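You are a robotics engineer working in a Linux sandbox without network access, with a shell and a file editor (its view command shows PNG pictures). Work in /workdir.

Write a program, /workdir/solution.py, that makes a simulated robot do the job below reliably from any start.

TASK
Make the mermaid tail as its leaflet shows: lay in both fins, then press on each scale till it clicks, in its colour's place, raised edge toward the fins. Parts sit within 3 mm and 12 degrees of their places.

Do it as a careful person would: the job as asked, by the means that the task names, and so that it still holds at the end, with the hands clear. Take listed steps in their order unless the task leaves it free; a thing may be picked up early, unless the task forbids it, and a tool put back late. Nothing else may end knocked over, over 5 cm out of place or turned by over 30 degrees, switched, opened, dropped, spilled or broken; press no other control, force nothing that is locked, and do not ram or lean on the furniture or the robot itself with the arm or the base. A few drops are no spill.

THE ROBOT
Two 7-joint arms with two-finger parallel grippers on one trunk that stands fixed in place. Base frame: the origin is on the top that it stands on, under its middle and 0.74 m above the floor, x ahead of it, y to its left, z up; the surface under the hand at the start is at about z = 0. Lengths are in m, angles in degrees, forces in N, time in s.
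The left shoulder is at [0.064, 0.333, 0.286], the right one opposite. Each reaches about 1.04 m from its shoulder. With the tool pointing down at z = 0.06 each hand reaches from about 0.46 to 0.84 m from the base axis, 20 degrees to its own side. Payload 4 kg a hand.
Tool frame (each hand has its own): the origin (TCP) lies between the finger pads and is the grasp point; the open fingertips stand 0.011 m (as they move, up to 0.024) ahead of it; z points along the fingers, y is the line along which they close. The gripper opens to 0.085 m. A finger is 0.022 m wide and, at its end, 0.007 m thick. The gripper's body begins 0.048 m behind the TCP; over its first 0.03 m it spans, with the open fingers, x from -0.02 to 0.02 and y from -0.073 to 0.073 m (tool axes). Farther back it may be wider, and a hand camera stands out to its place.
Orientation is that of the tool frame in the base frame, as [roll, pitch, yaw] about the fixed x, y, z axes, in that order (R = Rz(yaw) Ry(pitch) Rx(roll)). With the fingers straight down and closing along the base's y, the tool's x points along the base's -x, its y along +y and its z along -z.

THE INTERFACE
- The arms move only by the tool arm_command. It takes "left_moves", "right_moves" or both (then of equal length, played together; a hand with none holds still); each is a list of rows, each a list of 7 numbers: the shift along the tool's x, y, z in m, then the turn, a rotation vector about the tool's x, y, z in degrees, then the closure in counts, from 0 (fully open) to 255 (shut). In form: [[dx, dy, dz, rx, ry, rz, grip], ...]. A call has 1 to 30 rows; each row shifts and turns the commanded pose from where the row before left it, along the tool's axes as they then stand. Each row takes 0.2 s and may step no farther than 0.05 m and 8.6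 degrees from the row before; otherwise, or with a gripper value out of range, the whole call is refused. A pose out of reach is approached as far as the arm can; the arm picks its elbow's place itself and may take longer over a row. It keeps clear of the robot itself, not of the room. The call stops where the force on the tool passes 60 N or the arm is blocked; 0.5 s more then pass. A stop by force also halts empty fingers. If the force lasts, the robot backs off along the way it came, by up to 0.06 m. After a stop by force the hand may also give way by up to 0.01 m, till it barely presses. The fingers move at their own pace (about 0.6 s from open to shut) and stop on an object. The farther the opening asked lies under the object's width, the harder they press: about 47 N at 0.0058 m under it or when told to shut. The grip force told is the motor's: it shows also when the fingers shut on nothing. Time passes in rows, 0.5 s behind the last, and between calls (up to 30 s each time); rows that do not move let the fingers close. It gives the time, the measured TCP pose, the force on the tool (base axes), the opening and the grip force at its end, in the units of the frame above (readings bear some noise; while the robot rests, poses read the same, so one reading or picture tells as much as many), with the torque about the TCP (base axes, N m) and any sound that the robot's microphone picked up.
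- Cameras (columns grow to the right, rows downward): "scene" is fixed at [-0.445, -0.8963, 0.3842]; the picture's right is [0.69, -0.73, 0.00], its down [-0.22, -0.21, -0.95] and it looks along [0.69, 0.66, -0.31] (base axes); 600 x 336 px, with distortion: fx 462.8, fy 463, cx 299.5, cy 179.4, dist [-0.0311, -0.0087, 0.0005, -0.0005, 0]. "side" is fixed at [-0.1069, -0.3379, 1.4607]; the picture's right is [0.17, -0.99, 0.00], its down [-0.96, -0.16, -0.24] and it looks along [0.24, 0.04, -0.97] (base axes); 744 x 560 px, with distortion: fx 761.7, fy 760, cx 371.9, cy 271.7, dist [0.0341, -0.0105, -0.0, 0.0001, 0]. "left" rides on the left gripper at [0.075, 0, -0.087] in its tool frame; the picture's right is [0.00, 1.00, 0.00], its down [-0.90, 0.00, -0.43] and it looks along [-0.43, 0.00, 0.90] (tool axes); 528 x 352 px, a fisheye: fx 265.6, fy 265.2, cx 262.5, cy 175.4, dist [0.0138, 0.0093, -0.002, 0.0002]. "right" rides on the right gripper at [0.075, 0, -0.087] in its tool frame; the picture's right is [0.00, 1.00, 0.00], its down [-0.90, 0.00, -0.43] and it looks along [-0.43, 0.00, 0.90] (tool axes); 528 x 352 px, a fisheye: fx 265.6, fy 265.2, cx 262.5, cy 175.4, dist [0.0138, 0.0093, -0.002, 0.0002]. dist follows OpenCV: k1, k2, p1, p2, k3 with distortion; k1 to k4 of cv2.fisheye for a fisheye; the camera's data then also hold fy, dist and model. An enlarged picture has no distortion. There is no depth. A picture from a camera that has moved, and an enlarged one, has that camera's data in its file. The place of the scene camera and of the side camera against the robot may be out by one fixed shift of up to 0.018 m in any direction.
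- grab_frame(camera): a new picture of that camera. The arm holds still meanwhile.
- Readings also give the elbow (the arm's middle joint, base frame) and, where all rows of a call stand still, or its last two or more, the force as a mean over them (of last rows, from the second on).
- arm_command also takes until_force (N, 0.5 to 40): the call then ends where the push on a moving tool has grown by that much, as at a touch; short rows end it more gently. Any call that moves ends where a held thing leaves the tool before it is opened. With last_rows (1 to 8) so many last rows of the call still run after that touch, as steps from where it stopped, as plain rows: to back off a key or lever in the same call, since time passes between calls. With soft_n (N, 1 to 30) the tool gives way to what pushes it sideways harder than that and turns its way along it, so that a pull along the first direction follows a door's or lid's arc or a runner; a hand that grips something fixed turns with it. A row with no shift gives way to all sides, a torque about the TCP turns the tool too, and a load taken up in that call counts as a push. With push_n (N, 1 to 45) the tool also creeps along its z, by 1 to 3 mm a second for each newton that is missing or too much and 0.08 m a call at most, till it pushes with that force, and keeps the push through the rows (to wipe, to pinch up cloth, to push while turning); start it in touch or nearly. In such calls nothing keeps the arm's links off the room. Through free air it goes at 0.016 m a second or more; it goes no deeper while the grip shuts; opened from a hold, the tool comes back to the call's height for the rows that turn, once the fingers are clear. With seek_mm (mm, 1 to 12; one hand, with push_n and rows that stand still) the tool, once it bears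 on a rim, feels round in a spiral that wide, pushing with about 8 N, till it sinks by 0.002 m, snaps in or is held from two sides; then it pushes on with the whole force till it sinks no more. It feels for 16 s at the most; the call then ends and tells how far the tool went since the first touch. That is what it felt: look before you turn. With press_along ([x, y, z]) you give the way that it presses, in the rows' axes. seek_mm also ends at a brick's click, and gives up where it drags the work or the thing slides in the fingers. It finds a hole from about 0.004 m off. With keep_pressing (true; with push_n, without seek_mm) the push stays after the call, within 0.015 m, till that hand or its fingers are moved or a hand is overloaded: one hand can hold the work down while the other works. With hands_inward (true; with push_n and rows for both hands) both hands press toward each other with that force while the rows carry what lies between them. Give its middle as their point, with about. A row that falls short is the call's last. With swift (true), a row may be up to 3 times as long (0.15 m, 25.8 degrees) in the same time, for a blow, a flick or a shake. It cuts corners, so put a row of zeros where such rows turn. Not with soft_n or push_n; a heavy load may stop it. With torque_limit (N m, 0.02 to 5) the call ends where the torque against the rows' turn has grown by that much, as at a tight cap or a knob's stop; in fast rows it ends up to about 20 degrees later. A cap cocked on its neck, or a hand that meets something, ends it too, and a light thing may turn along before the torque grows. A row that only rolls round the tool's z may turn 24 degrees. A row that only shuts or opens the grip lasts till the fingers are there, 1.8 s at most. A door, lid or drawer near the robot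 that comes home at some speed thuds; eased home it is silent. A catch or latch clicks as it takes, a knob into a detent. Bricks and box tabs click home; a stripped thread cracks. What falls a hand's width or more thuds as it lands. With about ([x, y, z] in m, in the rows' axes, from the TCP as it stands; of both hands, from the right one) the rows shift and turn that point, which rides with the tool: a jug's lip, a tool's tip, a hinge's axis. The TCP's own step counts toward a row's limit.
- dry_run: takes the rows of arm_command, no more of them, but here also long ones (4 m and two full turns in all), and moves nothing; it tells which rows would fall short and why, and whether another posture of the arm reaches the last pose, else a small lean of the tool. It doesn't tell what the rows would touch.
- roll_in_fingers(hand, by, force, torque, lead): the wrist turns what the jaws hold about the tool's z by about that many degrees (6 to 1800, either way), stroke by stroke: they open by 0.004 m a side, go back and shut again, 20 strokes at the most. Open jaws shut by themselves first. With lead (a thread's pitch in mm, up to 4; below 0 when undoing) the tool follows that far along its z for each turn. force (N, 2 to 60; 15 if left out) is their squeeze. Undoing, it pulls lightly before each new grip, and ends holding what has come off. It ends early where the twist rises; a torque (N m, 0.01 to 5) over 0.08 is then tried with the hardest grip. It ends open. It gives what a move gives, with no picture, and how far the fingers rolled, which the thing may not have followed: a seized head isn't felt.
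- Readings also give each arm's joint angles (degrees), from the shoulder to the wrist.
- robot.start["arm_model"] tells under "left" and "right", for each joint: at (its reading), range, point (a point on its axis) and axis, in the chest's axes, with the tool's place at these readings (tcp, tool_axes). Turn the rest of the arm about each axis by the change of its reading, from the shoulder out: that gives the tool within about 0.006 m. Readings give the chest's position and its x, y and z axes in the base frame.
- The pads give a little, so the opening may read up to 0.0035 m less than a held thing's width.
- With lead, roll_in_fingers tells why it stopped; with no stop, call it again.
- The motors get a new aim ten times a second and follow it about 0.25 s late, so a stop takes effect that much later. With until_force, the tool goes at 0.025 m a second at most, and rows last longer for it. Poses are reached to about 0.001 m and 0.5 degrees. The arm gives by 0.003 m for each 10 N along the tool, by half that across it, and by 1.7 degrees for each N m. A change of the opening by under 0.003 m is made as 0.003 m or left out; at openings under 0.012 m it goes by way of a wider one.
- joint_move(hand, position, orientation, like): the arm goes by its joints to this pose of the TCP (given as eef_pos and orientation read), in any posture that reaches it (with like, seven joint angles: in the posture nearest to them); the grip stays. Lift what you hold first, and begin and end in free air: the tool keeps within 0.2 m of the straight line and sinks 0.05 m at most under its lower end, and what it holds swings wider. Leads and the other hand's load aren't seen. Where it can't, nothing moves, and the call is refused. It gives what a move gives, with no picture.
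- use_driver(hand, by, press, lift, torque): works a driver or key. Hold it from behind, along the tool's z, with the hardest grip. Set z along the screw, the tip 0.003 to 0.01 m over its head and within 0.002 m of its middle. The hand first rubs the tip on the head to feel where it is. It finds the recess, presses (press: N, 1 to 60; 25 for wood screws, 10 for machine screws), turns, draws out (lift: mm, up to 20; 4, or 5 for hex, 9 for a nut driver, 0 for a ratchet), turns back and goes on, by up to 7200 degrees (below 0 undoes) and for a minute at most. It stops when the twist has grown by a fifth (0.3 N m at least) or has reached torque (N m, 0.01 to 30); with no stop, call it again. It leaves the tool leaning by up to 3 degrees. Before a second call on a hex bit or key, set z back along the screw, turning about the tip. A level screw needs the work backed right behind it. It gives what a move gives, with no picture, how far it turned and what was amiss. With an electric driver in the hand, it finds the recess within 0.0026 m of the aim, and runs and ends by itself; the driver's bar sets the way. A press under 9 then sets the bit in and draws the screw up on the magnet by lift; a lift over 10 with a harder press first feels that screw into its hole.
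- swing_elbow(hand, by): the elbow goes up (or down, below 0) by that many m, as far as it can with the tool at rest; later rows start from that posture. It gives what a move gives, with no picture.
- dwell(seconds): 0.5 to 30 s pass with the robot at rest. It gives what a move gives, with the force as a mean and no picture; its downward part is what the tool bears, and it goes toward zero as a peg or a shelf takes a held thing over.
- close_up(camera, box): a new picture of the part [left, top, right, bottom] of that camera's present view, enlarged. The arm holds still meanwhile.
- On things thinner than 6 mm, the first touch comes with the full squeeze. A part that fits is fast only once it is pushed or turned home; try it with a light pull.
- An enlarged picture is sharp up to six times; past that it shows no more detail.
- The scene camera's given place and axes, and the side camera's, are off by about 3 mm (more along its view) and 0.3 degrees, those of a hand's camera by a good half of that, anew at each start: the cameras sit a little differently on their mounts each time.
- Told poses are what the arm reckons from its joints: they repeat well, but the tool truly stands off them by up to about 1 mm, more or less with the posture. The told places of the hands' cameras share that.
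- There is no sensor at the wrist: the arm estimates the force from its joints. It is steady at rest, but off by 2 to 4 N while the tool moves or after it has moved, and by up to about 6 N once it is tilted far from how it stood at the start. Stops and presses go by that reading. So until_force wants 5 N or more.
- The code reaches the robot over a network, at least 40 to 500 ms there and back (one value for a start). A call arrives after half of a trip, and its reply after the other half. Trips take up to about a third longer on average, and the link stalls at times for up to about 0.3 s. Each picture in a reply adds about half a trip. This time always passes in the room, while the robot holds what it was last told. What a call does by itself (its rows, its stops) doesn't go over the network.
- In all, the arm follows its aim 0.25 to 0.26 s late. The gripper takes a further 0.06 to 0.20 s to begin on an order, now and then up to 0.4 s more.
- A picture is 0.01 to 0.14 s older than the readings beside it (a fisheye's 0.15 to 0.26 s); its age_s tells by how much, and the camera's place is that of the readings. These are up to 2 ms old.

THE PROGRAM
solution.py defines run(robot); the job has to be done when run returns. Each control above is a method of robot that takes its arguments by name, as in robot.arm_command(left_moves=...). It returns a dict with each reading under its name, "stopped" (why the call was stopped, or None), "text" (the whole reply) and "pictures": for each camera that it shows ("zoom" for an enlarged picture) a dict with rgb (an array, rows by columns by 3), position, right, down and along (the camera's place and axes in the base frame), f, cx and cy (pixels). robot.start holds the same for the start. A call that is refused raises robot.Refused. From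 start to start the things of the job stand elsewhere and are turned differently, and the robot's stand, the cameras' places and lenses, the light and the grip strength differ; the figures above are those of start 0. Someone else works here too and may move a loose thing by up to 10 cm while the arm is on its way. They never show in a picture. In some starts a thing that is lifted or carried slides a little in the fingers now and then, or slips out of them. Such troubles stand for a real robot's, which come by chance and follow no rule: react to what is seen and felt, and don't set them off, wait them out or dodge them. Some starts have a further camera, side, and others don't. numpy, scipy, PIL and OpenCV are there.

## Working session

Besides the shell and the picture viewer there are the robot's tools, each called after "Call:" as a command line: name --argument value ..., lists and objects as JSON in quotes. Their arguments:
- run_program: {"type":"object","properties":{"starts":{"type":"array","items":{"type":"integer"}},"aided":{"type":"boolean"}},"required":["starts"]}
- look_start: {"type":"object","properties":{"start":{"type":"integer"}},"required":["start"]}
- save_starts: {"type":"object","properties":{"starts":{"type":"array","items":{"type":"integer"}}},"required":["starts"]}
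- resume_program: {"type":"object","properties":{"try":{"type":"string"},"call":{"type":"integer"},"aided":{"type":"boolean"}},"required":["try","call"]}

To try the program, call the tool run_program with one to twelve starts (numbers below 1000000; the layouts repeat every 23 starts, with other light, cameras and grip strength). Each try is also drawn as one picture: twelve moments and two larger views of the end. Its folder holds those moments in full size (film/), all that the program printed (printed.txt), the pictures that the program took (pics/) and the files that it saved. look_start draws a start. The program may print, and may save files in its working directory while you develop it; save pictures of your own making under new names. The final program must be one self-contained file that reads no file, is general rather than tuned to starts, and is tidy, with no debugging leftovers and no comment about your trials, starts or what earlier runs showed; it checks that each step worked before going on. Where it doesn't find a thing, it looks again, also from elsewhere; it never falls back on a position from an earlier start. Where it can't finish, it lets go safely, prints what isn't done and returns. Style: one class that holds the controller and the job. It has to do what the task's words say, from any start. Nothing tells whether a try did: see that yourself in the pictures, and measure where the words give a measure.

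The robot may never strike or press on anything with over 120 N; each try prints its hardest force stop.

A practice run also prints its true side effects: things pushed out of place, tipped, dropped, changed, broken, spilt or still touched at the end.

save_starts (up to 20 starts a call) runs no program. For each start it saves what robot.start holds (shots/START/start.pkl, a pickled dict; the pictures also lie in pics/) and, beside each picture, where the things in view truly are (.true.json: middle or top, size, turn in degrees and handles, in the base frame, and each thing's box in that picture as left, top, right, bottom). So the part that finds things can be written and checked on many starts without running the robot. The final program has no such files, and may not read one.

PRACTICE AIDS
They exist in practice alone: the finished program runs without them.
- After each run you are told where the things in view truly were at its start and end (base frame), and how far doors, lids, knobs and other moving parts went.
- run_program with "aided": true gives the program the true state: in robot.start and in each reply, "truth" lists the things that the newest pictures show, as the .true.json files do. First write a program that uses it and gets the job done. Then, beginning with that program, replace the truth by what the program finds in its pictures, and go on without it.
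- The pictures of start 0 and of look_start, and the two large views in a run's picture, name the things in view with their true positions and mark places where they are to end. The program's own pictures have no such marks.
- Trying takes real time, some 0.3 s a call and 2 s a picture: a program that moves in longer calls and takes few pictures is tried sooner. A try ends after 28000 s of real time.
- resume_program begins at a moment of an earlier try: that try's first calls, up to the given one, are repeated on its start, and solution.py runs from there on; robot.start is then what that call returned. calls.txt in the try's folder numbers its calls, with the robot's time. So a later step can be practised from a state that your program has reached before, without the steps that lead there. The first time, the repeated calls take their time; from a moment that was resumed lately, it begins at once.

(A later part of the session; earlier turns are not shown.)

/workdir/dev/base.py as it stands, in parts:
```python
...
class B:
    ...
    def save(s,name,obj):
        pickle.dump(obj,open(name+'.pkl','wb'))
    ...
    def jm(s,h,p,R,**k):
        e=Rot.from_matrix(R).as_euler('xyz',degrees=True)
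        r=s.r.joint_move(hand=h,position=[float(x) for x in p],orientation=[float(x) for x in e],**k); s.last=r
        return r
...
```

View /workdir/dev/m.png

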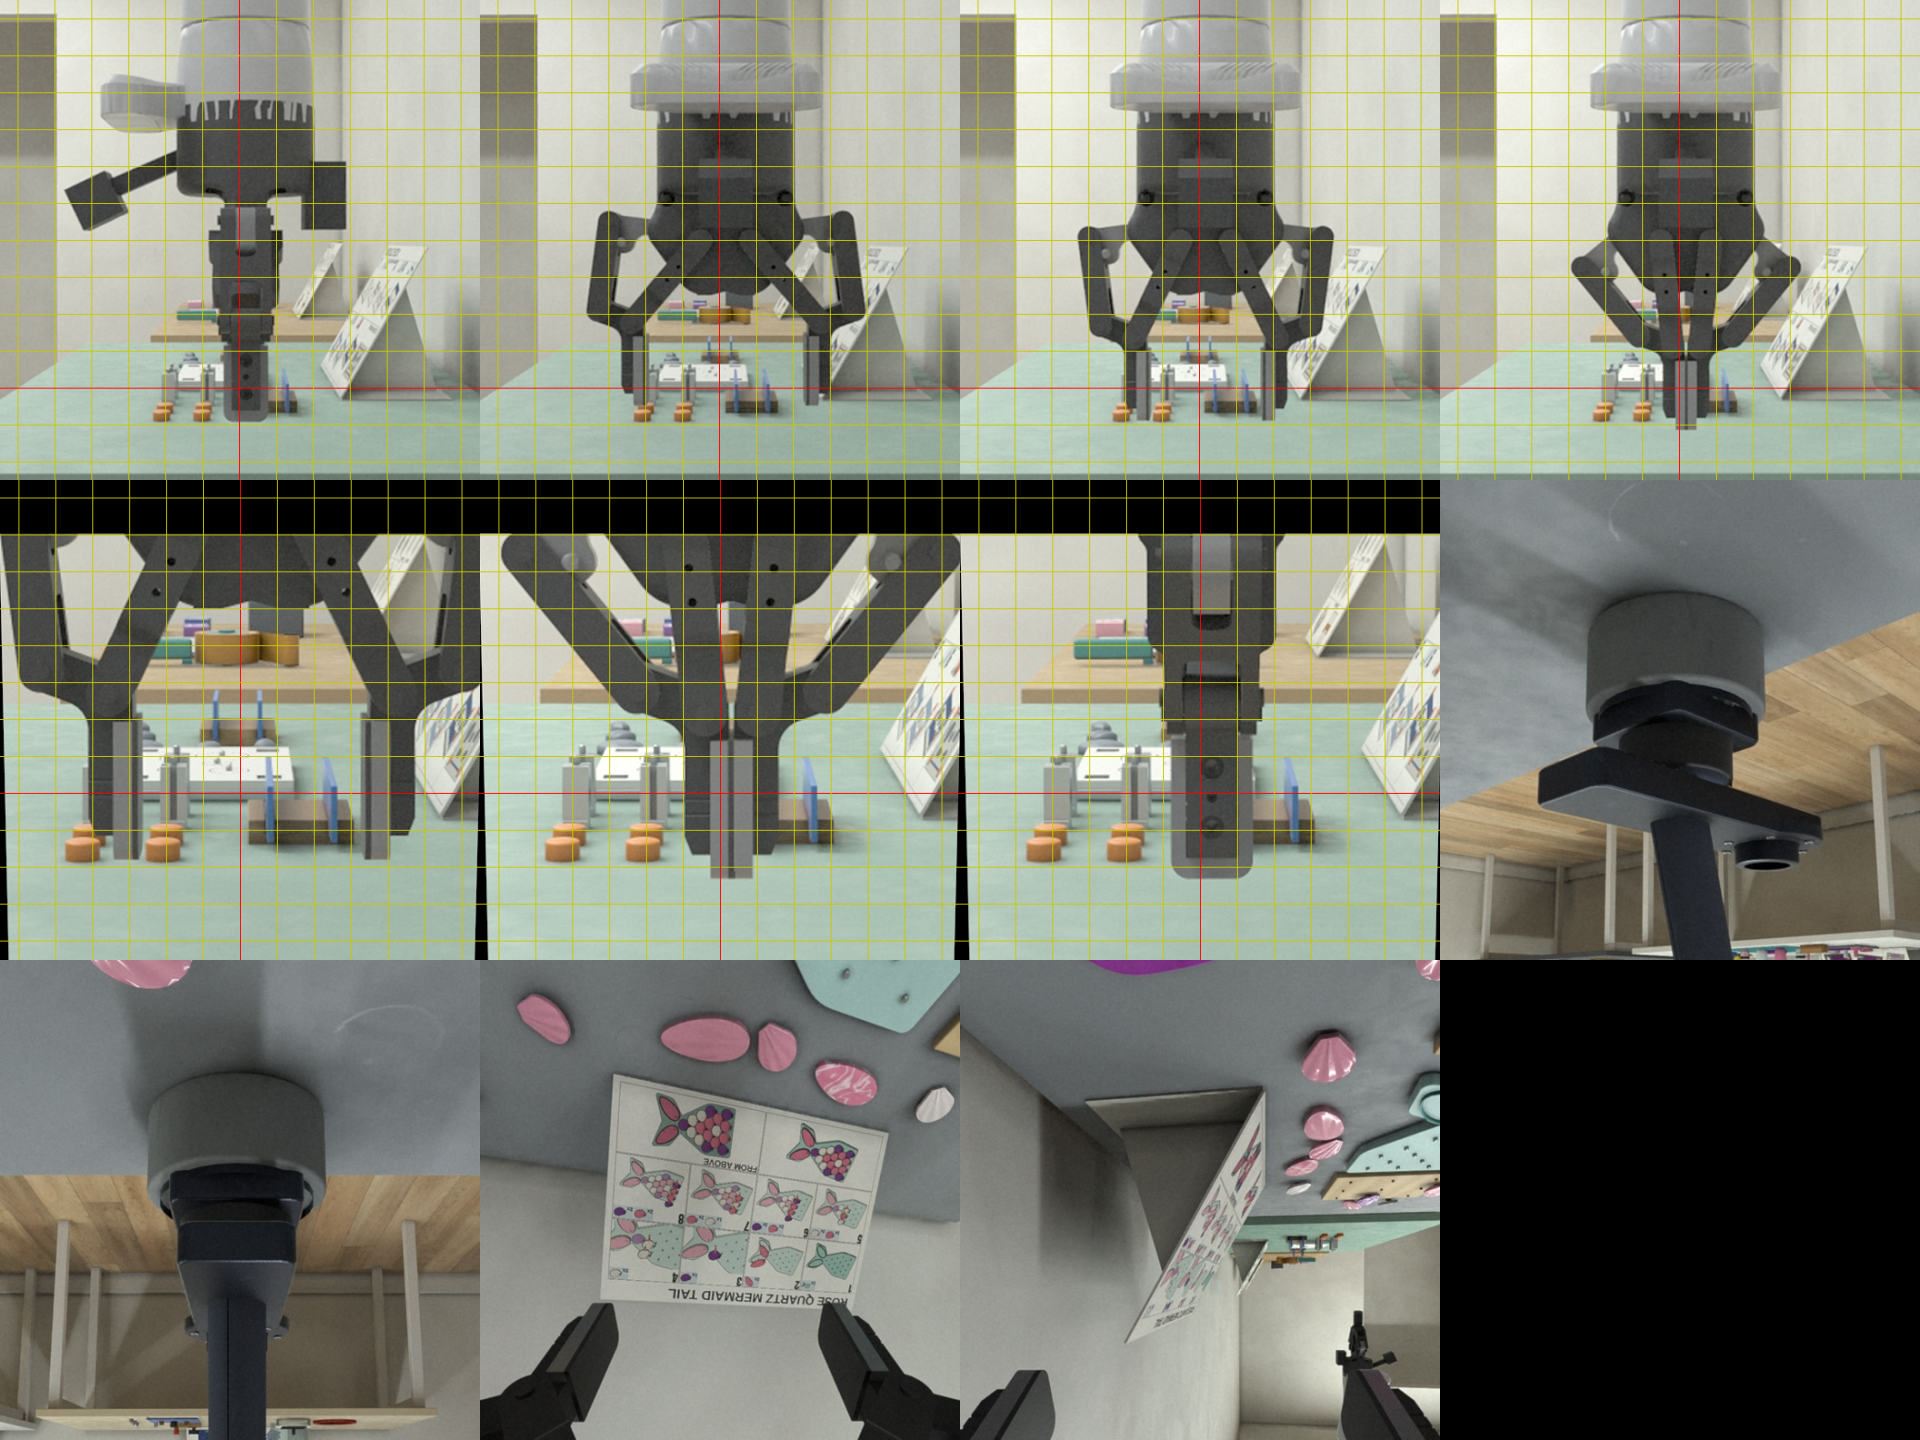

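```bash
cd /workdir && cat > dev/kin.py <<'EOF'
from types import SimpleNamespace as Record

import cv2
import numpy as np
from scipy.spatial.transform import Rotation

HANDS = ("left", "right")


def turn(axis, degrees):
    """Turns about a coordinate axis, as 4 x 4 poses."""
    angle = np.radians(np.asarray(degrees, float))
    i, j = {"x": (1, 2), "y": (2, 0), "z": (0, 1)}[axis]
    T = np.tile(np.eye(4), angle.shape + (1, 1))
    T[..., i, i] = T[..., j, j] = np.cos(angle)
    T[..., j, i] = np.sin(angle)
    T[..., i, j] = -np.sin(angle)
    return T


def shift(x=0.0, y=0.0, z=0.0):
    offset = np.stack(np.broadcast_arrays(x, y, z), -1)
    T = np.tile(np.eye(4), offset.shape[:-1] + (1, 1))
    T[..., :3, 3] = offset
    return T


def pose(axes, origin):
    T = shift(*np.moveaxis(np.asarray(origin, float), -1, 0))
    T[..., :3, :3] = axes
    return T


def place(T, points):
    return points @ np.swapaxes(T[..., :3, :3], -1, -2) + T[..., None, :3, 3]


inv = np.linalg.inv
DOWN = turn("y", 180)


def arm_geometry(model, chest):
    """The arm's links when it stands straight up, unwound from the told model."""
    T, points, signs = np.eye(4), [], []
    for point, axis, angle in zip(np.array(model["point"]), np.array(model["axis"]), model["at"]):
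        points.append(place(T, point)[0])
        signs.append(np.sign((T[:3, :3] @ axis).sum()))
        back = Rotation.from_rotvec(-axis / np.linalg.norm(axis) * angle, degrees=True).as_matrix()
        T = T @ pose(back, point - back @ point)
    tcp = place(T, np.array(model["tcp"]))[0]
    shoulder = np.array([*points[0][:2], points[1][2]])
    return Record(shoulder=shoulder + chest, signs=np.array(signs), range=np.array(model["range"]),
                  offset=points[2][1] - shoulder[1], jog=points[5][1] - points[2][1],
                  upper=points[3][2] - points[1][2], fore=points[5][2] - points[3][2], hand=tcp[2] - points[5][2])


def forward(arm, joints):
    """Elbow, wrist and tool pose at these joint angles."""
    a = np.moveaxis(joints * arm.signs, -1, 0)
    elbow = (shift(*arm.shoulder) @ turn("z", a[0]) @ turn("y", a[1]) @ shift(y=arm.offset) @ turn("z", a[2])
             @ shift(0, arm.jog, arm.upper) @ turn("y", a[3]))
    wrist = elbow @ shift(z=arm.fore) @ turn("z", a[4]) @ turn("y", a[5])
    return elbow[..., :3, 3], wrist[..., :3, 3], wrist @ turn("z", a[6] + 180) @ shift(z=arm.hand)


def postures(arm, tools, swivels):
    """Elbow-up joint angles for each tool pose, swivel of the upper arm and side of the wrist; NaN out of reach."""
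    to = (tools[:, :3, 3] - tools[:, :3, 2] * arm.hand - arm.shoulder)[:, None]
    a3 = np.radians(swivels) + 0 * to[..., 0]
    c3, s3 = np.cos(a3), np.sin(a3)
    rest = arm.offset ** 2 + arm.jog ** 2 + arm.upper ** 2 + arm.fore ** 2 + 2 * arm.offset * arm.jog * c3
    by_cos, by_sin = 2 * arm.upper * arm.fore, 2 * arm.offset * arm.fore * s3
    with np.errstate(invalid="ignore"):
        a4 = np.arctan2(by_sin, by_cos) + np.arccos(((to ** 2).sum(-1) - rest) / np.hypot(by_cos, by_sin))
        ux = c3 * arm.fore * np.sin(a4) - s3 * arm.jog
        uy = s3 * arm.fore * np.sin(a4) + c3 * arm.jog + arm.offset
        uz = arm.upper + arm.fore * np.cos(a4)
        a2 = np.arccos(to[..., 2] / np.hypot(ux, uz)) - np.arctan2(ux, uz)
    a1 = np.arctan2(to[..., 1], to[..., 0]) - np.arctan2(uy, np.cos(a2) * ux + np.sin(a2) * uz)
    a1, a2, a3, a4 = np.degrees([a1, a2, a3, a4])
    forearm = turn("z", a1) @ turn("y", a2) @ turn("z", a3) @ turn("y", a4)
    M = np.swapaxes(forearm[..., :3, :3], -1, -2) @ tools[:, None, :3, :3]
    a5, a6, a7 = np.degrees([np.arctan2(M[..., 1, 2], M[..., 0, 2]), np.arccos(np.clip(M[..., 2, 2], -1, 1)),
                             np.arctan2(-M[..., 2, 1], M[..., 2, 0])])
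    both = np.concatenate([np.stack([a1, a2, a3, a4, a5, a6, a7], -1),
                           np.stack([a1, a2, a3, a4, a5 + 180, -a6, a7 + 180], -1)], 1)
    return (both * arm.signs + 180) % 360 - 180
EOF
cat > dev/t4.py <<'EOF'
import sys; sys.path.insert(0,'dev')
from kin import *; import pickle
np.set_printoptions(precision=4,suppress=True,linewidth=150)
for s in (0,3,7):
    st=pickle.load(open(f'shots/{s}/start.pkl','rb'))
    for h in HANDS:
        arm=arm_geometry(st['arm_model'][h],np.array(st['chest position']))
        q=np.array(st[h+'_joint angles']); e,w,T=forward(arm,q)
        T0=pose(Rotation.from_euler('xyz',st[h+'_orientation'],degrees=True).as_matrix(),st[h+'_eef_pos'])
        print(T[:3,3]-T0[:3,3],Rotation.from_matrix(T[:3,:3].T@T0[:3,:3]).as_rotvec(degrees=True))
        print(q,postures(arm,T0[None],np.array([q[2]*arm.signs[2]]))[0])
print(arm)
EOF
python3 dev/t4.py
cat > dev/e9.py <<'EOF'
def run(robot):
    b=B(robot); st=robot.start
    arms={h:arm_geometry(st['arm_model'][h],np.array(st['chest position'])) for h in HANDS}
    out=[]
    def go(h,T):
        q=postures(arms[h],T[None],np.array([0.]))[0,0]
        r=b.jm(h,T[:3,3],T[:3,:3],like=[float(x) for x in q])
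        if np.abs(q-r[h+'_joint angles']).max()>2: print('diff',q,r[h+'_joint angles'])
    def view(y,x=0.40): return shift(x,y,0.43)@turn('y',25)@DOWN@shift(-0.075,0,0.087)
    def snap(h):
        r=robot.grab_frame(camera=h); out.append(dict(hand=h,pic=r['pictures'][h],pose=b.pose(h)))
    go('right',view(-0.45))
    for y in (0.0,0.22,0.44,0.66): go('left',view(y)); snap('left')
    for y in (-0.11,-0.33,-0.55,-0.75): go('right',view(y)); snap('right')
    b.save('survey',out)
EOF
cat dev/base.py dev/kin.py dev/e9.py > solution.py
```

```text
[ 0.0001  0.0002 -0.0001] [-0.0933  0.0447  0.0236]
[ 49.9  24.7  -0.3  67.5   0.1  87.7 129.8] [[  49.9392   24.7886   -0.3      67.3389    0.1259   87.8728  129.7838]
 [  49.9392   24.7886   -0.3      67.3389 -179.8741  -87.8728  -50.2162]]
[ 0.0001  0.0001 -0.0001] [-0.0579 -0.074   0.0875]
[  -3.6    5.7   31.6   95.5   -3.    79.6 -144.3] [[  -3.6891    5.6631   31.6      95.5144   -3.0721   79.5906 -144.2846]
 [  -3.6891    5.6631   31.6      95.5144  176.9279  -79.5906   35.7154]]
[-0.0001  0.0003 -0.0005] [-0.0499 -0.1228  0.0308]
[-32.1  26.7 -59.9  91.1  23.6  76.1 149. ] [[ -32.0635   26.5928  -59.9      91.1263   23.6134   76.0449  148.9811]
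 [ -32.0635   26.5928  -59.9      91.1263 -156.3866  -76.0449  -31.0189]]
[0.0004 0.0004 0.0002] [0.0295 0.0069 0.0129]
[ 21.3  28.5 -21.4  83.   10.7  70.4 136. ] [[  21.2855   28.4592  -21.4      83.1052   10.7077   70.3597  135.9806]
 [  21.2855   28.4592  -21.4      83.1052 -169.2923  -70.3597  -44.0194]]
[-0.0001  0.0007  0.0002] [0.0413 0.0754 0.0724]
[ -4.7  21.7 -39.9  97.2  15.   66.6 140.7] [[  -4.6298   21.7978  -39.9      97.1094   14.9768   66.6493  140.7329]
 [  -4.6298   21.7978  -39.9      97.1094 -165.0232  -66.6493  -39.2671]]
[-0.0002  0.0006  0.0002] [ 0.0632 -0.0192  0.1464]
[-35.6  21.4 -71.  100.1  21.   73.7 139.8] [[ -35.6263   21.4269  -71.      100.1262   21.0931   73.6952  139.6447]
 [ -35.6263   21.4269  -71.      100.1262 -158.9069  -73.6952  -40.3553]]
namespace(shoulder=array([ 0.0599, -0.3301,  0.2858]), signs=array([ 1.,  1., -1.,  1., -1.,  1., -1.]), range=array([[-175.,  175.],
       [-126.,  126.],
       [-175.,  175.],
       [   2.,  145.],
       [-175.,  175.],
       [-117.,  117.],
       [-175.,  175.]]), offset=np.float64(-0.011754369203179682), jog=np.float64(0.012888476249388603), upper=np.float64(0.4207921505359991), fore=np.float64(0.31437596253631866), hand=np.float64(0.3095004544177331))
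```

Call:
run_program --starts '[0,1,2,3,4,5,6,7,8,9,10,11]'

```text
start 0: the program crashed; ended at 66 s after 16 calls; force stops 0; side effects: none; picture: runs/012_start0/film.png
truly, at the start (base frame, m): tail form middle [0.305, -0.205, 0.01], turned -90.0 degrees; tail fin middle [0.533, 0.116, 0.005], turned 21.0 degrees; tail fin middle [0.47, -0.252, 0.005], turned 57.0 degrees; purple tail scale middle [0.46, -0.207, 0.011], turned 140.0 degrees; pink tail scale middle [0.208, -0.693, 0.01], turned 170.0 degrees; pink tail scale middle [0.246, 0.167, 0.022], turned -89.0 degrees; purple tail scale middle [0.162, 0.144, 0.01], turned 172.0 degrees; pink tail scale middle [0.275, -0.567, 0.022], turned 159.0 degrees; white tail scale middle [0.141, -0.604, 0.01], turned 99.0 degrees; pink tail scale middle [0.353, -0.686, 0.01], turned 60.0 degrees; purple tail scale middle [0.132, -0.408, 0.01], turned -59.0 degrees; pink tail scale middle [0.403, -0.003, 0.01], turned 106.0 degrees; pink tail scale middle [0.133, 0.053, 0.01], turned -168.0 degrees; purple tail scale middle [0.439, -0.609, 0.01], turned 57.0 degrees; white tail scale middle [0.189, -0.535, 0.01], turned 5.0 degrees; pink tail scale middle [0.161, -0.112, 0.01], turned -73.0 degrees
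truly, at the end (base frame, m): tail form middle [0.305, -0.205, 0.01], turned -90.0 degrees; tail fin middle [0.533, 0.116, 0.005], turned 21.0 degrees; tail fin middle [0.47, -0.252, 0.005], turned 57.0 degrees; purple tail scale middle [0.46, -0.207, 0.011], turned 140.0 degrees; pink tail scale middle [0.208, -0.693, 0.01], turned 170.0 degrees; pink tail scale middle [0.246, 0.167, 0.022], turned -89.0 degrees; purple tail scale middle [0.162, 0.144, 0.01], turned 172.0 degrees; pink tail scale middle [0.275, -0.567, 0.022], turned 159.0 degrees; white tail scale middle [0.141, -0.604, 0.01], turned 99.0 degrees; pink tail scale middle [0.353, -0.686, 0.01], turned 60.0 degrees; purple tail scale middle [0.132, -0.408, 0.01], turned -59.0 degrees; pink tail scale middle [0.403, -0.003, 0.01], turned 106.0 degrees; pink tail scale middle [0.133, 0.053, 0.01], turned -168.0 degrees; purple tail scale middle [0.439, -0.609, 0.01], turned 57.0 degrees; white tail scale middle [0.189, -0.535, 0.01], turned 5.0 degrees; pink tail scale middle [0.161, -0.112, 0.01], turned -73.0 degrees
diff [ -33.4235059    42.90247641    0.           45.98479345   14.51292765
  111.73165821 -143.64015745] [-32.4, 42.8, 2.7, 46.2, 13.0, 111.4, -142.5]
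diff [ 23.5242649   34.05805071   0.          62.19660908 -10.14037521
 106.64543356 155.53642201] [21.6, 34.4, -4.0, 62.0, -8.3, 106.5, 153.9]
diff [-1.50075214e-01  2.73613425e+01  0.00000000e+00  7.35212489e+01
  6.53996473e-02  1.04117325e+02 -1.79848034e+02] [7.2, 27.3, 12.4, 73.9, -3.8, 104.3, -175.0]
diff [ -23.79742652   34.0703341     0.           62.17506138   10.25040614
  106.60648775 -155.25579981] [-22.2, 34.1, 3.4, 62.2, 8.8, 106.4, -153.9]
Traceback (most recent call last):
  File "solution.py", line 167, in run
    for y in (-0.11,-0.33,-0.55,-0.75): go('right',view(y)); snap('right')
                                        ~~^^^^^^^^^^^^^^^^^
  File "solution.py", line 160, in go
    r=b.jm(h,T[:3,3],T[:3,:3],like=[float(x) for x in q])
  File "solution.py", line 57, in jm
    r=s.r.joint_move(hand=h,position=[float(x) for x in p],orientation=[float(x) for x in e],**k); s.last=r
Refused: it found no way there; nothing moved

start 1: the program crashed; ended at 66 s after 16 calls; force stops 0; side effects: none; picture: runs/012_start1/film.png
truly, at the start (base frame, m): tail form middle [0.255, -0.255, 0.01], turned -90.0 degrees; tail fin middle [0.421, -0.152, 0.005], turned -103.0 degrees; tail fin middle [0.412, -0.346, 0.005], turned -95.0 degrees; purple tail scale middle [0.315, 0.132, 0.022], turned 176.0 degrees; pink tail scale middle [0.104, -0.595, 0.01], turned 154.0 degrees; pink tail scale middle [0.1, -0.172, 0.01], turned -114.0 degrees; purple tail scale middle [0.245, 0.104, 0.022], turned -65.0 degrees; pink tail scale middle [0.427, -0.573, 0.01], turned 27.0 degrees; white tail scale middle [0.296, -0.726, 0.01], turned 33.0 degrees; pink tail scale middle [0.183, -0.585, 0.022], turned 84.0 degrees; purple tail scale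 middle [0.421, -0.289, 0.01], turned -23.0 degrees; pink tail scale middle [0.267, 0.032, 0.022], turned -141.0 degrees; pink tail scale middle [0.098, 0.159, 0.01], turned 108.0 degrees; purple tail scale middle [0.359, -0.477, 0.022], turned 120.0 degrees; white tail scale middle [0.441, -0.397, 0.012], turned 60.0 degrees; pink tail scale middle [0.091, 0.006, 0.01], turned 4.0 degrees
truly, at the end (base frame, m): tail form middle [0.255, -0.255, 0.01], turned -90.0 degrees; tail fin middle [0.421, -0.152, 0.005], turned -103.0 degrees; tail fin middle [0.412, -0.346, 0.005], turned -95.0 degrees; purple tail scale middle [0.315, 0.132, 0.022], turned 176.0 degrees; pink tail scale middle [0.104, -0.595, 0.01], turned 154.0 degrees; pink tail scale middle [0.1, -0.172, 0.01], turned -114.0 degrees; purple tail scale middle [0.245, 0.104, 0.022], turned -65.0 degrees; pink tail scale middle [0.427, -0.573, 0.01], turned 27.0 degrees; white tail scale middle [0.296, -0.726, 0.01], turned 33.0 degrees; pink tail scale middle [0.183, -0.585, 0.022], turned 84.0 degrees; purple tail scale middle [0.421, -0.289, 0.01], turned -23.0 degrees; pink tail scale middle [0.267, 0.032, 0.022], turned -141.0 degrees; pink tail scale middle [0.098, 0.159, 0.01], turned 108.0 degrees; purple tail scale middle [0.359, -0.477, 0.022], turned 120.0 degrees; white tail scale middle [0.441, -0.397, 0.012], turned 60.0 degrees; pink tail scale middle [0.091, 0.006, 0.01], turned 4.0 degrees
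diff [ 23.54511088  34.06945491   0.          62.19971075 -10.1479805
 106.62750484 155.51779967] [21.6, 34.2, -3.8, 62.1, -8.5, 106.4, 153.8]
diff [-1.25418951e-01  2.73624897e+01  0.00000000e+00  7.35430963e+01
  5.46494718e-02  1.04094355e+02 -1.79873024e+02] [8.2, 27.5, 14.0, 73.9, -4.2, 104.3, -174.6]
diff [ -23.77661978   34.05717579    0.           62.22125181   10.24032171
  106.577661   -155.28316738] [-22.5, 34.1, 2.7, 62.2, 9.2, 106.5, -154.4]
Traceback (most recent call last):
  File "solution.py", line 167, in run
    for y in (-0.11,-0.33,-0.55,-0.75): go('right',view(y)); snap('right')
                                        ~~^^^^^^^^^^^^^^^^^
  File "solution.py", line 160, in go
    r=b.jm(h,T[:3,3],T[:3,:3],like=[float(x) for x in q])
  File "solution.py", line 57, in jm
    r=s.r.joint_move(hand=h,position=[float(x) for x in p],orientation=[float(x) for x in e],**k); s.last=r
Refused: it found no way there; nothing moved

start 2: the program crashed; ended at 81 s after 16 calls; force stops 0; side effects: none; picture: runs/012_start2/film.png
truly, at the start (base frame, m): tail form middle [0.305, -0.105, 0.01], turned -90.0 degrees; tail fin middle [0.48, 0.191, 0.005], turned 69.0 degrees; tail fin middle [0.498, -0.381, 0.005], turned 2.0 degrees; purple tail scale middle [0.278, 0.261, 0.022], turned -11.0 degrees; pink tail scale middle [0.152, -0.428, 0.01], turned -119.0 degrees; pink tail scale middle [0.394, 0.127, 0.022], turned -163.0 degrees; purple tail scale middle [0.217, 0.145, 0.022], turned 147.0 degrees; pink tail scale middle [0.235, -0.574, 0.01], turned -60.0 degrees; white tail scale middle [0.458, -0.443, 0.01], turned -171.0 degrees; pink tail scale middle [0.16, -0.319, 0.01], turned -85.0 degrees; purple tail scale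 middle [0.372, -0.479, 0.022], turned 121.0 degrees; pink tail scale middle [0.157, 0.301, 0.01], turned -73.0 degrees; pink tail scale middle [0.345, 0.377, 0.01], turned 169.0 degrees; purple tail scale middle [0.482, -0.303, 0.01], turned -110.0 degrees; white tail scale middle [0.456, -0.539, 0.01], turned -140.0 degrees; pink tail scale middle [0.452, -0.008, 0.01], turned 80.0 degrees
truly, at the end (base frame, m): tail form middle [0.305, -0.105, 0.01], turned -90.0 degrees; tail fin middle [0.48, 0.191, 0.005], turned 69.0 degrees; tail fin middle [0.498, -0.381, 0.005], turned 2.0 degrees; purple tail scale middle [0.278, 0.261, 0.022], turned -11.0 degrees; pink tail scale middle [0.152, -0.428, 0.01], turned -119.0 degrees; pink tail scale middle [0.394, 0.127, 0.022], turned -163.0 degrees; purple tail scale middle [0.217, 0.145, 0.022], turned 147.0 degrees; pink tail scale middle [0.235, -0.574, 0.01], turned -60.0 degrees; white tail scale middle [0.458, -0.443, 0.01], turned -171.0 degrees; pink tail scale middle [0.16, -0.319, 0.01], turned -85.0 degrees; purple tail scale middle [0.372, -0.479, 0.022], turned 121.0 degrees; pink tail scale middle [0.157, 0.301, 0.01], turned -73.0 degrees; pink tail scale middle [0.345, 0.377, 0.01], turned 169.0 degrees; purple tail scale middle [0.482, -0.303, 0.01], turned -110.0 degrees; white tail scale middle [0.456, -0.539, 0.01], turned -140.0 degrees; pink tail scale middle [0.452, -0.008, 0.01], turned 80.0 degrees
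diff [ 12.23990128  29.03035541   0.          70.79832015  -5.31270281
 104.61012852 167.53318543] [10.9, 29.0, -2.1, 70.9, -4.7, 104.4, 167.0]
diff [ -33.42300631   42.89386457    0.           46.0154444    14.51054458
  111.71044739 -143.64662259] [-32.1, 42.6, 3.4, 46.4, 12.6, 111.1, -142.2]
diff [ 23.5319983   34.04357531   0.          62.236267   -10.14215536
 106.61929095 155.53315216] [21.2, 34.5, -4.6, 61.8, -8.2, 106.6, 153.7]
diff [-1.46222858e-01  2.73474931e+01  0.00000000e+00  7.35575829e+01
  6.37145916e-02  1.04094844e+02 -1.79851961e+02] [7.8, 27.4, 13.4, 73.9, -4.0, 104.3, -174.6]
diff [ -23.79809337   34.05585637    0.           62.21472766   10.24933756
  106.58158322 -155.25979602] [-22.1, 33.9, 3.5, 62.5, 8.8, 106.1, -154.0]
Traceback (most recent call last):
  File "solution.py", line 167, in run
    for y in (-0.11,-0.33,-0.55,-0.75): go('right',view(y)); snap('right')
                                        ~~^^^^^^^^^^^^^^^^^
  File "solution.py", line 160, in go
    r=b.jm(h,T[:3,3],T[:3,:3],like=[float(x) for x in q])
  File "solution.py", line 57, in jm
    r=s.r.joint_move(hand=h,position=[float(x) for x in p],orientation=[float(x) for x in e],**k); s.last=r
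Refused: it found no way there; nothing moved

start 3: the program crashed; ended at 80 s after 16 calls; force stops 0; side effects: none; picture: runs/012_start3/film.png
truly, at the start (base frame, m): tail form middle [0.305, -0.006, 0.01], turned -92.0 degrees; tail fin middle [0.483, 0.132, 0.005], turned -103.0 degrees; tail fin middle [0.475, -0.058, 0.005], turned -78.0 degrees; purple tail scale middle [0.323, 0.357, 0.022], turned 55.0 degrees; pink tail scale middle [0.442, -0.348, 0.01], turned 85.0 degrees; pink tail scale middle [0.153, 0.039, 0.01], turned -121.0 degrees; purple tail scale middle [0.143, 0.244, 0.01], turned -90.0 degrees; pink tail scale middle [0.494, -0.226, 0.01], turned 97.0 degrees; white tail scale middle [0.324, -0.23, 0.022], turned -141.0 degrees; pink tail scale middle [0.379, -0.489, 0.01], turned 66.0 degrees; purple tail scale middle [0.167, -0.366, 0.01], turned -169.0 degrees; pink tail scale middle [0.214, 0.277, 0.022], turned 70.0 degrees; pink tail scale middle [0.334, 0.48, 0.01], turned 133.0 degrees; purple tail scale middle [0.318, -0.328, 0.022], turned -150.0 degrees; white tail scale middle [0.166, -0.47, 0.01], turned 69.0 degrees; pink tail scale middle [0.46, 0.021, 0.01], turned 54.0 degrees
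truly, at the end (base frame, m): tail form middle [0.305, -0.006, 0.01], turned -92.0 degrees; tail fin middle [0.483, 0.132, 0.005], turned -103.0 degrees; tail fin middle [0.475, -0.058, 0.005], turned -78.0 degrees; purple tail scale middle [0.323, 0.357, 0.022], turned 55.0 degrees; pink tail scale middle [0.442, -0.348, 0.01], turned 85.0 degrees; pink tail scale middle [0.153, 0.039, 0.01], turned -121.0 degrees; purple tail scale middle [0.143, 0.244, 0.01], turned -90.0 degrees; pink tail scale middle [0.494, -0.226, 0.01], turned 97.0 degrees; white tail scale middle [0.324, -0.23, 0.022], turned -141.0 degrees; pink tail scale middle [0.379, -0.489, 0.01], turned 66.0 degrees; purple tail scale middle [0.167, -0.366, 0.01], turned -169.0 degrees; pink tail scale middle [0.214, 0.277, 0.022], turned 70.0 degrees; pink tail scale middle [0.334, 0.48, 0.01], turned 133.0 degrees; purple tail scale middle [0.318, -0.328, 0.022], turned -150.0 degrees; white tail scale middle [0.166, -0.47, 0.01], turned 69.0 degrees; pink tail scale middle [0.46, 0.021, 0.01], turned 54.0 degrees
diff [ 23.55013107  34.03797244   0.          62.2714138  -10.14788188
 106.58703428 155.52006889] [21.2, 34.2, -4.5, 62.2, -8.4, 106.2, 153.7]
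diff [-1.30059755e-01  2.73378935e+01  0.00000000e+00  7.35996513e+01
  5.66637034e-02  1.04062392e+02 -1.79868358e+02] [8.0, 27.5, 13.8, 73.9, -4.2, 104.3, -174.5]
diff [ -23.78836882   34.03797244    0.           62.2714138    10.24339032
  106.54511923 -155.27692065] [-22.4, 34.0, 2.9, 62.3, 9.0, 106.3, -154.1]
Traceback (most recent call last):
  File "solution.py", line 167, in run
    for y in (-0.11,-0.33,-0.55,-0.75): go('right',view(y)); snap('right')
                                        ~~^^^^^^^^^^^^^^^^^
  File "solution.py", line 160, in go
    r=b.jm(h,T[:3,3],T[:3,:3],like=[float(x) for x in q])
  File "solution.py", line 57, in jm
    r=s.r.joint_move(hand=h,position=[float(x) for x in p],orientation=[float(x) for x in e],**k); s.last=r
Refused: it found no way there; nothing moved

start 4: the program ran to its end; ended at 86 s after 17 calls; force stops 0; side effects: none; picture: runs/012_start4/film.png
truly, at the start (base frame, m): tail form middle [0.222, 0.104, 0.01], turned -100.0 degrees; tail fin middle [0.477, 0.211, 0.005], turned -124.0 degrees; tail fin middle [0.469, -0.021, 0.005], turned -98.0 degrees; purple tail scale middle [0.476, 0.311, 0.01], turned 158.0 degrees; pink tail scale middle [0.291, -0.376, 0.01], turned -91.0 degrees; pink tail scale middle [0.143, 0.461, 0.01], turned 41.0 degrees; purple tail scale middle [0.186, 0.375, 0.011], turned -48.0 degrees; pink tail scale middle [0.499, -0.152, 0.01], turned -10.0 degrees; white tail scale middle [0.175, -0.367, 0.01], turned 117.0 degrees; pink tail scale middle [0.15, -0.194, 0.01], turned 24.0 degrees; purple tail scale middle [0.435, 0.08, 0.01], turned 75.0 degrees; pink tail scale middle [0.379, 0.489, 0.022], turned 61.0 degrees; pink tail scale middle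 [0.226, 0.54, 0.011], turned 37.0 degrees; purple tail scale middle [0.433, -0.233, 0.012], turned -21.0 degrees; white tail scale middle [0.388, -0.126, 0.022], turned -43.0 degrees; pink tail scale middle [0.484, 0.165, 0.011], turned -68.0 degrees
truly, at the end (base frame, m): tail form middle [0.222, 0.104, 0.01], turned -100.0 degrees; tail fin middle [0.477, 0.211, 0.005], turned -124.0 degrees; tail fin middle [0.469, -0.021, 0.005], turned -98.0 degrees; purple tail scale middle [0.476, 0.311, 0.01], turned 158.0 degrees; pink tail scale middle [0.291, -0.376, 0.01], turned -91.0 degrees; pink tail scale middle [0.143, 0.461, 0.01], turned 41.0 degrees; purple tail scale middle [0.186, 0.375, 0.011], turned -48.0 degrees; pink tail scale middle [0.499, -0.152, 0.01], turned -10.0 degrees; white tail scale middle [0.175, -0.367, 0.01], turned 117.0 degrees; pink tail scale middle [0.15, -0.194, 0.01], turned 24.0 degrees; purple tail scale middle [0.435, 0.08, 0.01], turned 75.0 degrees; pink tail scale middle [0.379, 0.489, 0.022], turned 61.0 degrees; pink tail scale middle [0.226, 0.54, 0.011], turned 37.0 degrees; purple tail scale middle [0.433, -0.233, 0.012], turned -21.0 degrees; white tail scale middle [0.388, -0.126, 0.022], turned -43.0 degrees; pink tail scale middle [0.484, 0.165, 0.011], turned -68.0 degrees
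diff [ -33.43668263   42.89202392    0.           46.03681781   14.51360656
  111.68811135 -143.63764326] [-32.6, 42.7, 2.3, 46.2, 13.3, 111.4, -142.8]
diff [ 23.55231955  34.04805169   0.          62.25579879 -10.14905077
 106.59210016 155.51681692] [21.9, 34.0, -3.2, 62.5, -8.9, 106.0, 154.2]
diff [-1.26716873e-01  2.73417797e+01  0.00000000e+00  7.35959768e+01
  5.52072473e-02  1.04062184e+02 -1.79871742e+02] [7.8, 27.6, 13.2, 73.7, -3.9, 104.4, -174.7]
diff [ -23.786193     34.03577553    0.           62.277331     10.24232248
  106.54184279 -155.27983083] [-22.5, 33.7, 2.7, 62.7, 9.0, 105.9, -154.1]
diff [ -40.02217721   56.4991277     0.           18.40012211   18.96887778
  123.26912912 -132.0478843 ] [-38.0, 52.3, 8.3, 26.2, 12.1, 117.2, -131.6]

start 5: the program crashed; ended at 69 s after 16 calls; force stops 0; side effects: none; picture: runs/012_start5/film.png
truly, at the start (base frame, m): tail form middle [0.314, -0.194, 0.01], turned -89.0 degrees; tail fin middle [0.477, -0.173, 0.005], turned -87.0 degrees; tail fin middle [0.46, -0.296, 0.005], turned -89.0 degrees; purple tail scale middle [0.429, 0.055, 0.01], turned 160.0 degrees; pink tail scale middle [0.454, -0.606, 0.01], turned 42.0 degrees; pink tail scale middle [0.138, -0.089, 0.01], turned 139.0 degrees; purple tail scale middle [0.136, 0.092, 0.01], turned -142.0 degrees; pink tail scale middle [0.418, -0.679, 0.01], turned -79.0 degrees; white tail scale middle [0.304, -0.7, 0.01], turned 33.0 degrees; pink tail scale middle [0.14, -0.647, 0.01], turned 43.0 degrees; purple tail scale middle [0.155, -0.205, 0.01], turned 132.0 degrees; pink tail scale middle [0.2, 0.276, 0.01], turned 121.0 degrees; pink tail scale middle [0.24, 0.126, 0.022], turned 128.0 degrees; purple tail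 scale middle [0.471, -0.277, 0.02], turned 51.0 degrees; white tail scale middle [0.243, -0.475, 0.022], turned 101.0 degrees; pink tail scale middle [0.421, 0.194, 0.01], turned 169.0 degrees
truly, at the end (base frame, m): tail form middle [0.314, -0.194, 0.01], turned -89.0 degrees; tail fin middle [0.477, -0.173, 0.005], turned -87.0 degrees; tail fin middle [0.46, -0.296, 0.005], turned -89.0 degrees; purple tail scale middle [0.429, 0.055, 0.01], turned 160.0 degrees; pink tail scale middle [0.454, -0.606, 0.01], turned 42.0 degrees; pink tail scale middle [0.138, -0.089, 0.01], turned 139.0 degrees; purple tail scale middle [0.136, 0.092, 0.01], turned -142.0 degrees; pink tail scale middle [0.418, -0.679, 0.01], turned -79.0 degrees; white tail scale middle [0.304, -0.7, 0.01], turned 33.0 degrees; pink tail scale middle [0.14, -0.647, 0.01], turned 43.0 degrees; purple tail scale middle [0.155, -0.205, 0.01], turned 132.0 degrees; pink tail scale middle [0.2, 0.276, 0.01], turned 121.0 degrees; pink tail scale middle [0.24, 0.126, 0.022], turned 128.0 degrees; purple tail scale middle [0.471, -0.277, 0.02], turned 51.0 degrees; white tail scale middle [0.243, -0.475, 0.022], turned 101.0 degrees; pink tail scale middle [0.421, 0.194, 0.01], turned 169.0 degrees
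diff [ -33.44357849   42.88255357    0.           46.01667781   14.51908601
  111.71504825 -143.62247138] [-32.3, 42.8, 3.4, 46.2, 12.6, 111.4, -142.2]
diff [ 23.54654355  34.02034628   0.          62.26937557 -10.14747468
 106.60701931 155.52011636] [21.3, 34.1, -4.3, 62.3, -8.4, 106.1, 154.0]
diff [-1.38486101e-01  2.73190390e+01  0.00000000e+00  7.35974095e+01
  6.03404080e-02  1.04083480e+02 -1.79859806e+02] [7.2, 27.2, 12.2, 74.1, -3.7, 104.0, -174.9]
diff [ -23.8002083    34.02034628    0.           62.26937557   10.24917119
  106.56237673 -155.26119046] [-22.2, 33.9, 3.1, 62.4, 9.0, 106.2, -153.9]
Traceback (most recent call last):
  File "solution.py", line 167, in run
    for y in (-0.11,-0.33,-0.55,-0.75): go('right',view(y)); snap('right')
                                        ~~^^^^^^^^^^^^^^^^^
  File "solution.py", line 160, in go
    r=b.jm(h,T[:3,3],T[:3,:3],like=[float(x) for x in q])
  File "solution.py", line 57, in jm
    r=s.r.joint_move(hand=h,position=[float(x) for x in p],orientation=[float(x) for x in e],**k); s.last=r
Refused: it found no way there; nothing moved

start 6: the program crashed; ended at 90 s after 16 calls; force stops 0; side effects: none; picture: runs/012_start6/film.png
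truly, at the start (base frame, m): tail form middle [0.287, 0.167, 0.01], turned -88.0 degrees; tail fin middle [0.585, 0.396, 0.005], turned -19.0 degrees; tail fin middle [0.488, -0.01, 0.005], turned -105.0 degrees; purple tail scale middle [0.454, 0.181, 0.01], turned -66.0 degrees; pink tail scale middle [0.168, -0.096, 0.01], turned -80.0 degrees; pink tail scale middle [0.585, 0.444, 0.01], turned -136.0 degrees; purple tail scale middle [0.4, 0.582, 0.012], turned 158.0 degrees; pink tail scale middle [0.241, -0.06, 0.012], turned 147.0 degrees; white tail scale middle [0.152, -0.166, 0.01], turned 92.0 degrees; pink tail scale middle [0.446, -0.297, 0.01], turned 155.0 degrees; purple tail scale middle [0.503, -0.114, 0.01], turned -175.0 degrees; pink tail scale middle [0.264, 0.625, 0.01], turned 59.0 degrees; pink tail scale middle [0.454, 0.322, 0.01], turned -53.0 degrees; purple tail scale middle [0.436, -0.201, 0.01], turned -162.0 degrees; white tail scale middle [0.141, -0.261, 0.01], turned 114.0 degrees; pink tail scale middle [0.387, 0.498, 0.022], turned -54.0 degrees
truly, at the end (base frame, m): tail form middle [0.287, 0.167, 0.01], turned -88.0 degrees; tail fin middle [0.585, 0.396, 0.005], turned -19.0 degrees; tail fin middle [0.488, -0.01, 0.005], turned -105.0 degrees; purple tail scale middle [0.454, 0.181, 0.01], turned -66.0 degrees; pink tail scale middle [0.168, -0.096, 0.01], turned -80.0 degrees; pink tail scale middle [0.585, 0.444, 0.01], turned -136.0 degrees; purple tail scale middle [0.4, 0.582, 0.012], turned 158.0 degrees; pink tail scale middle [0.241, -0.06, 0.012], turned 147.0 degrees; white tail scale middle [0.152, -0.166, 0.01], turned 92.0 degrees; pink tail scale middle [0.446, -0.297, 0.01], turned 155.0 degrees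; purple tail scale middle [0.503, -0.114, 0.01], turned -175.0 degrees; pink tail scale middle [0.264, 0.625, 0.01], turned 59.0 degrees; pink tail scale middle [0.454, 0.322, 0.01], turned -53.0 degrees; purple tail scale middle [0.436, -0.201, 0.01], turned -162.0 degrees; white tail scale middle [0.141, -0.261, 0.01], turned 114.0 degrees; pink tail scale middle [0.387, 0.498, 0.022], turned -54.0 degrees
diff [ 12.23314049  29.04033469   0.          70.82765427  -5.30887271
 104.57160042 167.54379907] [10.5, 28.9, -2.7, 71.0, -4.5, 104.3, 166.8]
diff [ -33.42743015   42.91129806    0.           46.02386776   14.50958742
  111.68430708 -143.64898653] [-32.7, 42.9, 2.4, 45.9, 13.1, 111.5, -142.8]
diff [ 23.540173    34.05227472   0.          62.26425568 -10.14351051
 106.58174533 155.53154779] [21.2, 34.3, -4.7, 62.0, -8.0, 106.3, 153.6]
diff [-1.36348558e-01  2.73531970e+01  0.00000000e+00  7.35927525e+01
  5.94013863e-02  1.04053981e+02 -1.79862001e+02] [8.3, 27.4, 13.9, 74.0, -4.0, 104.2, -174.5]
Traceback (most recent call last):
  File "solution.py", line 167, in run
    for y in (-0.11,-0.33,-0.55,-0.75): go('right',view(y)); snap('right')
                                        ~~^^^^^^^^^^^^^^^^^
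  File "solution.py", line 160, in go
    r=b.jm(h,T[:3,3],T[:3,:3],like=[float(x) for x in q])
  File "solution.py", line 57, in jm
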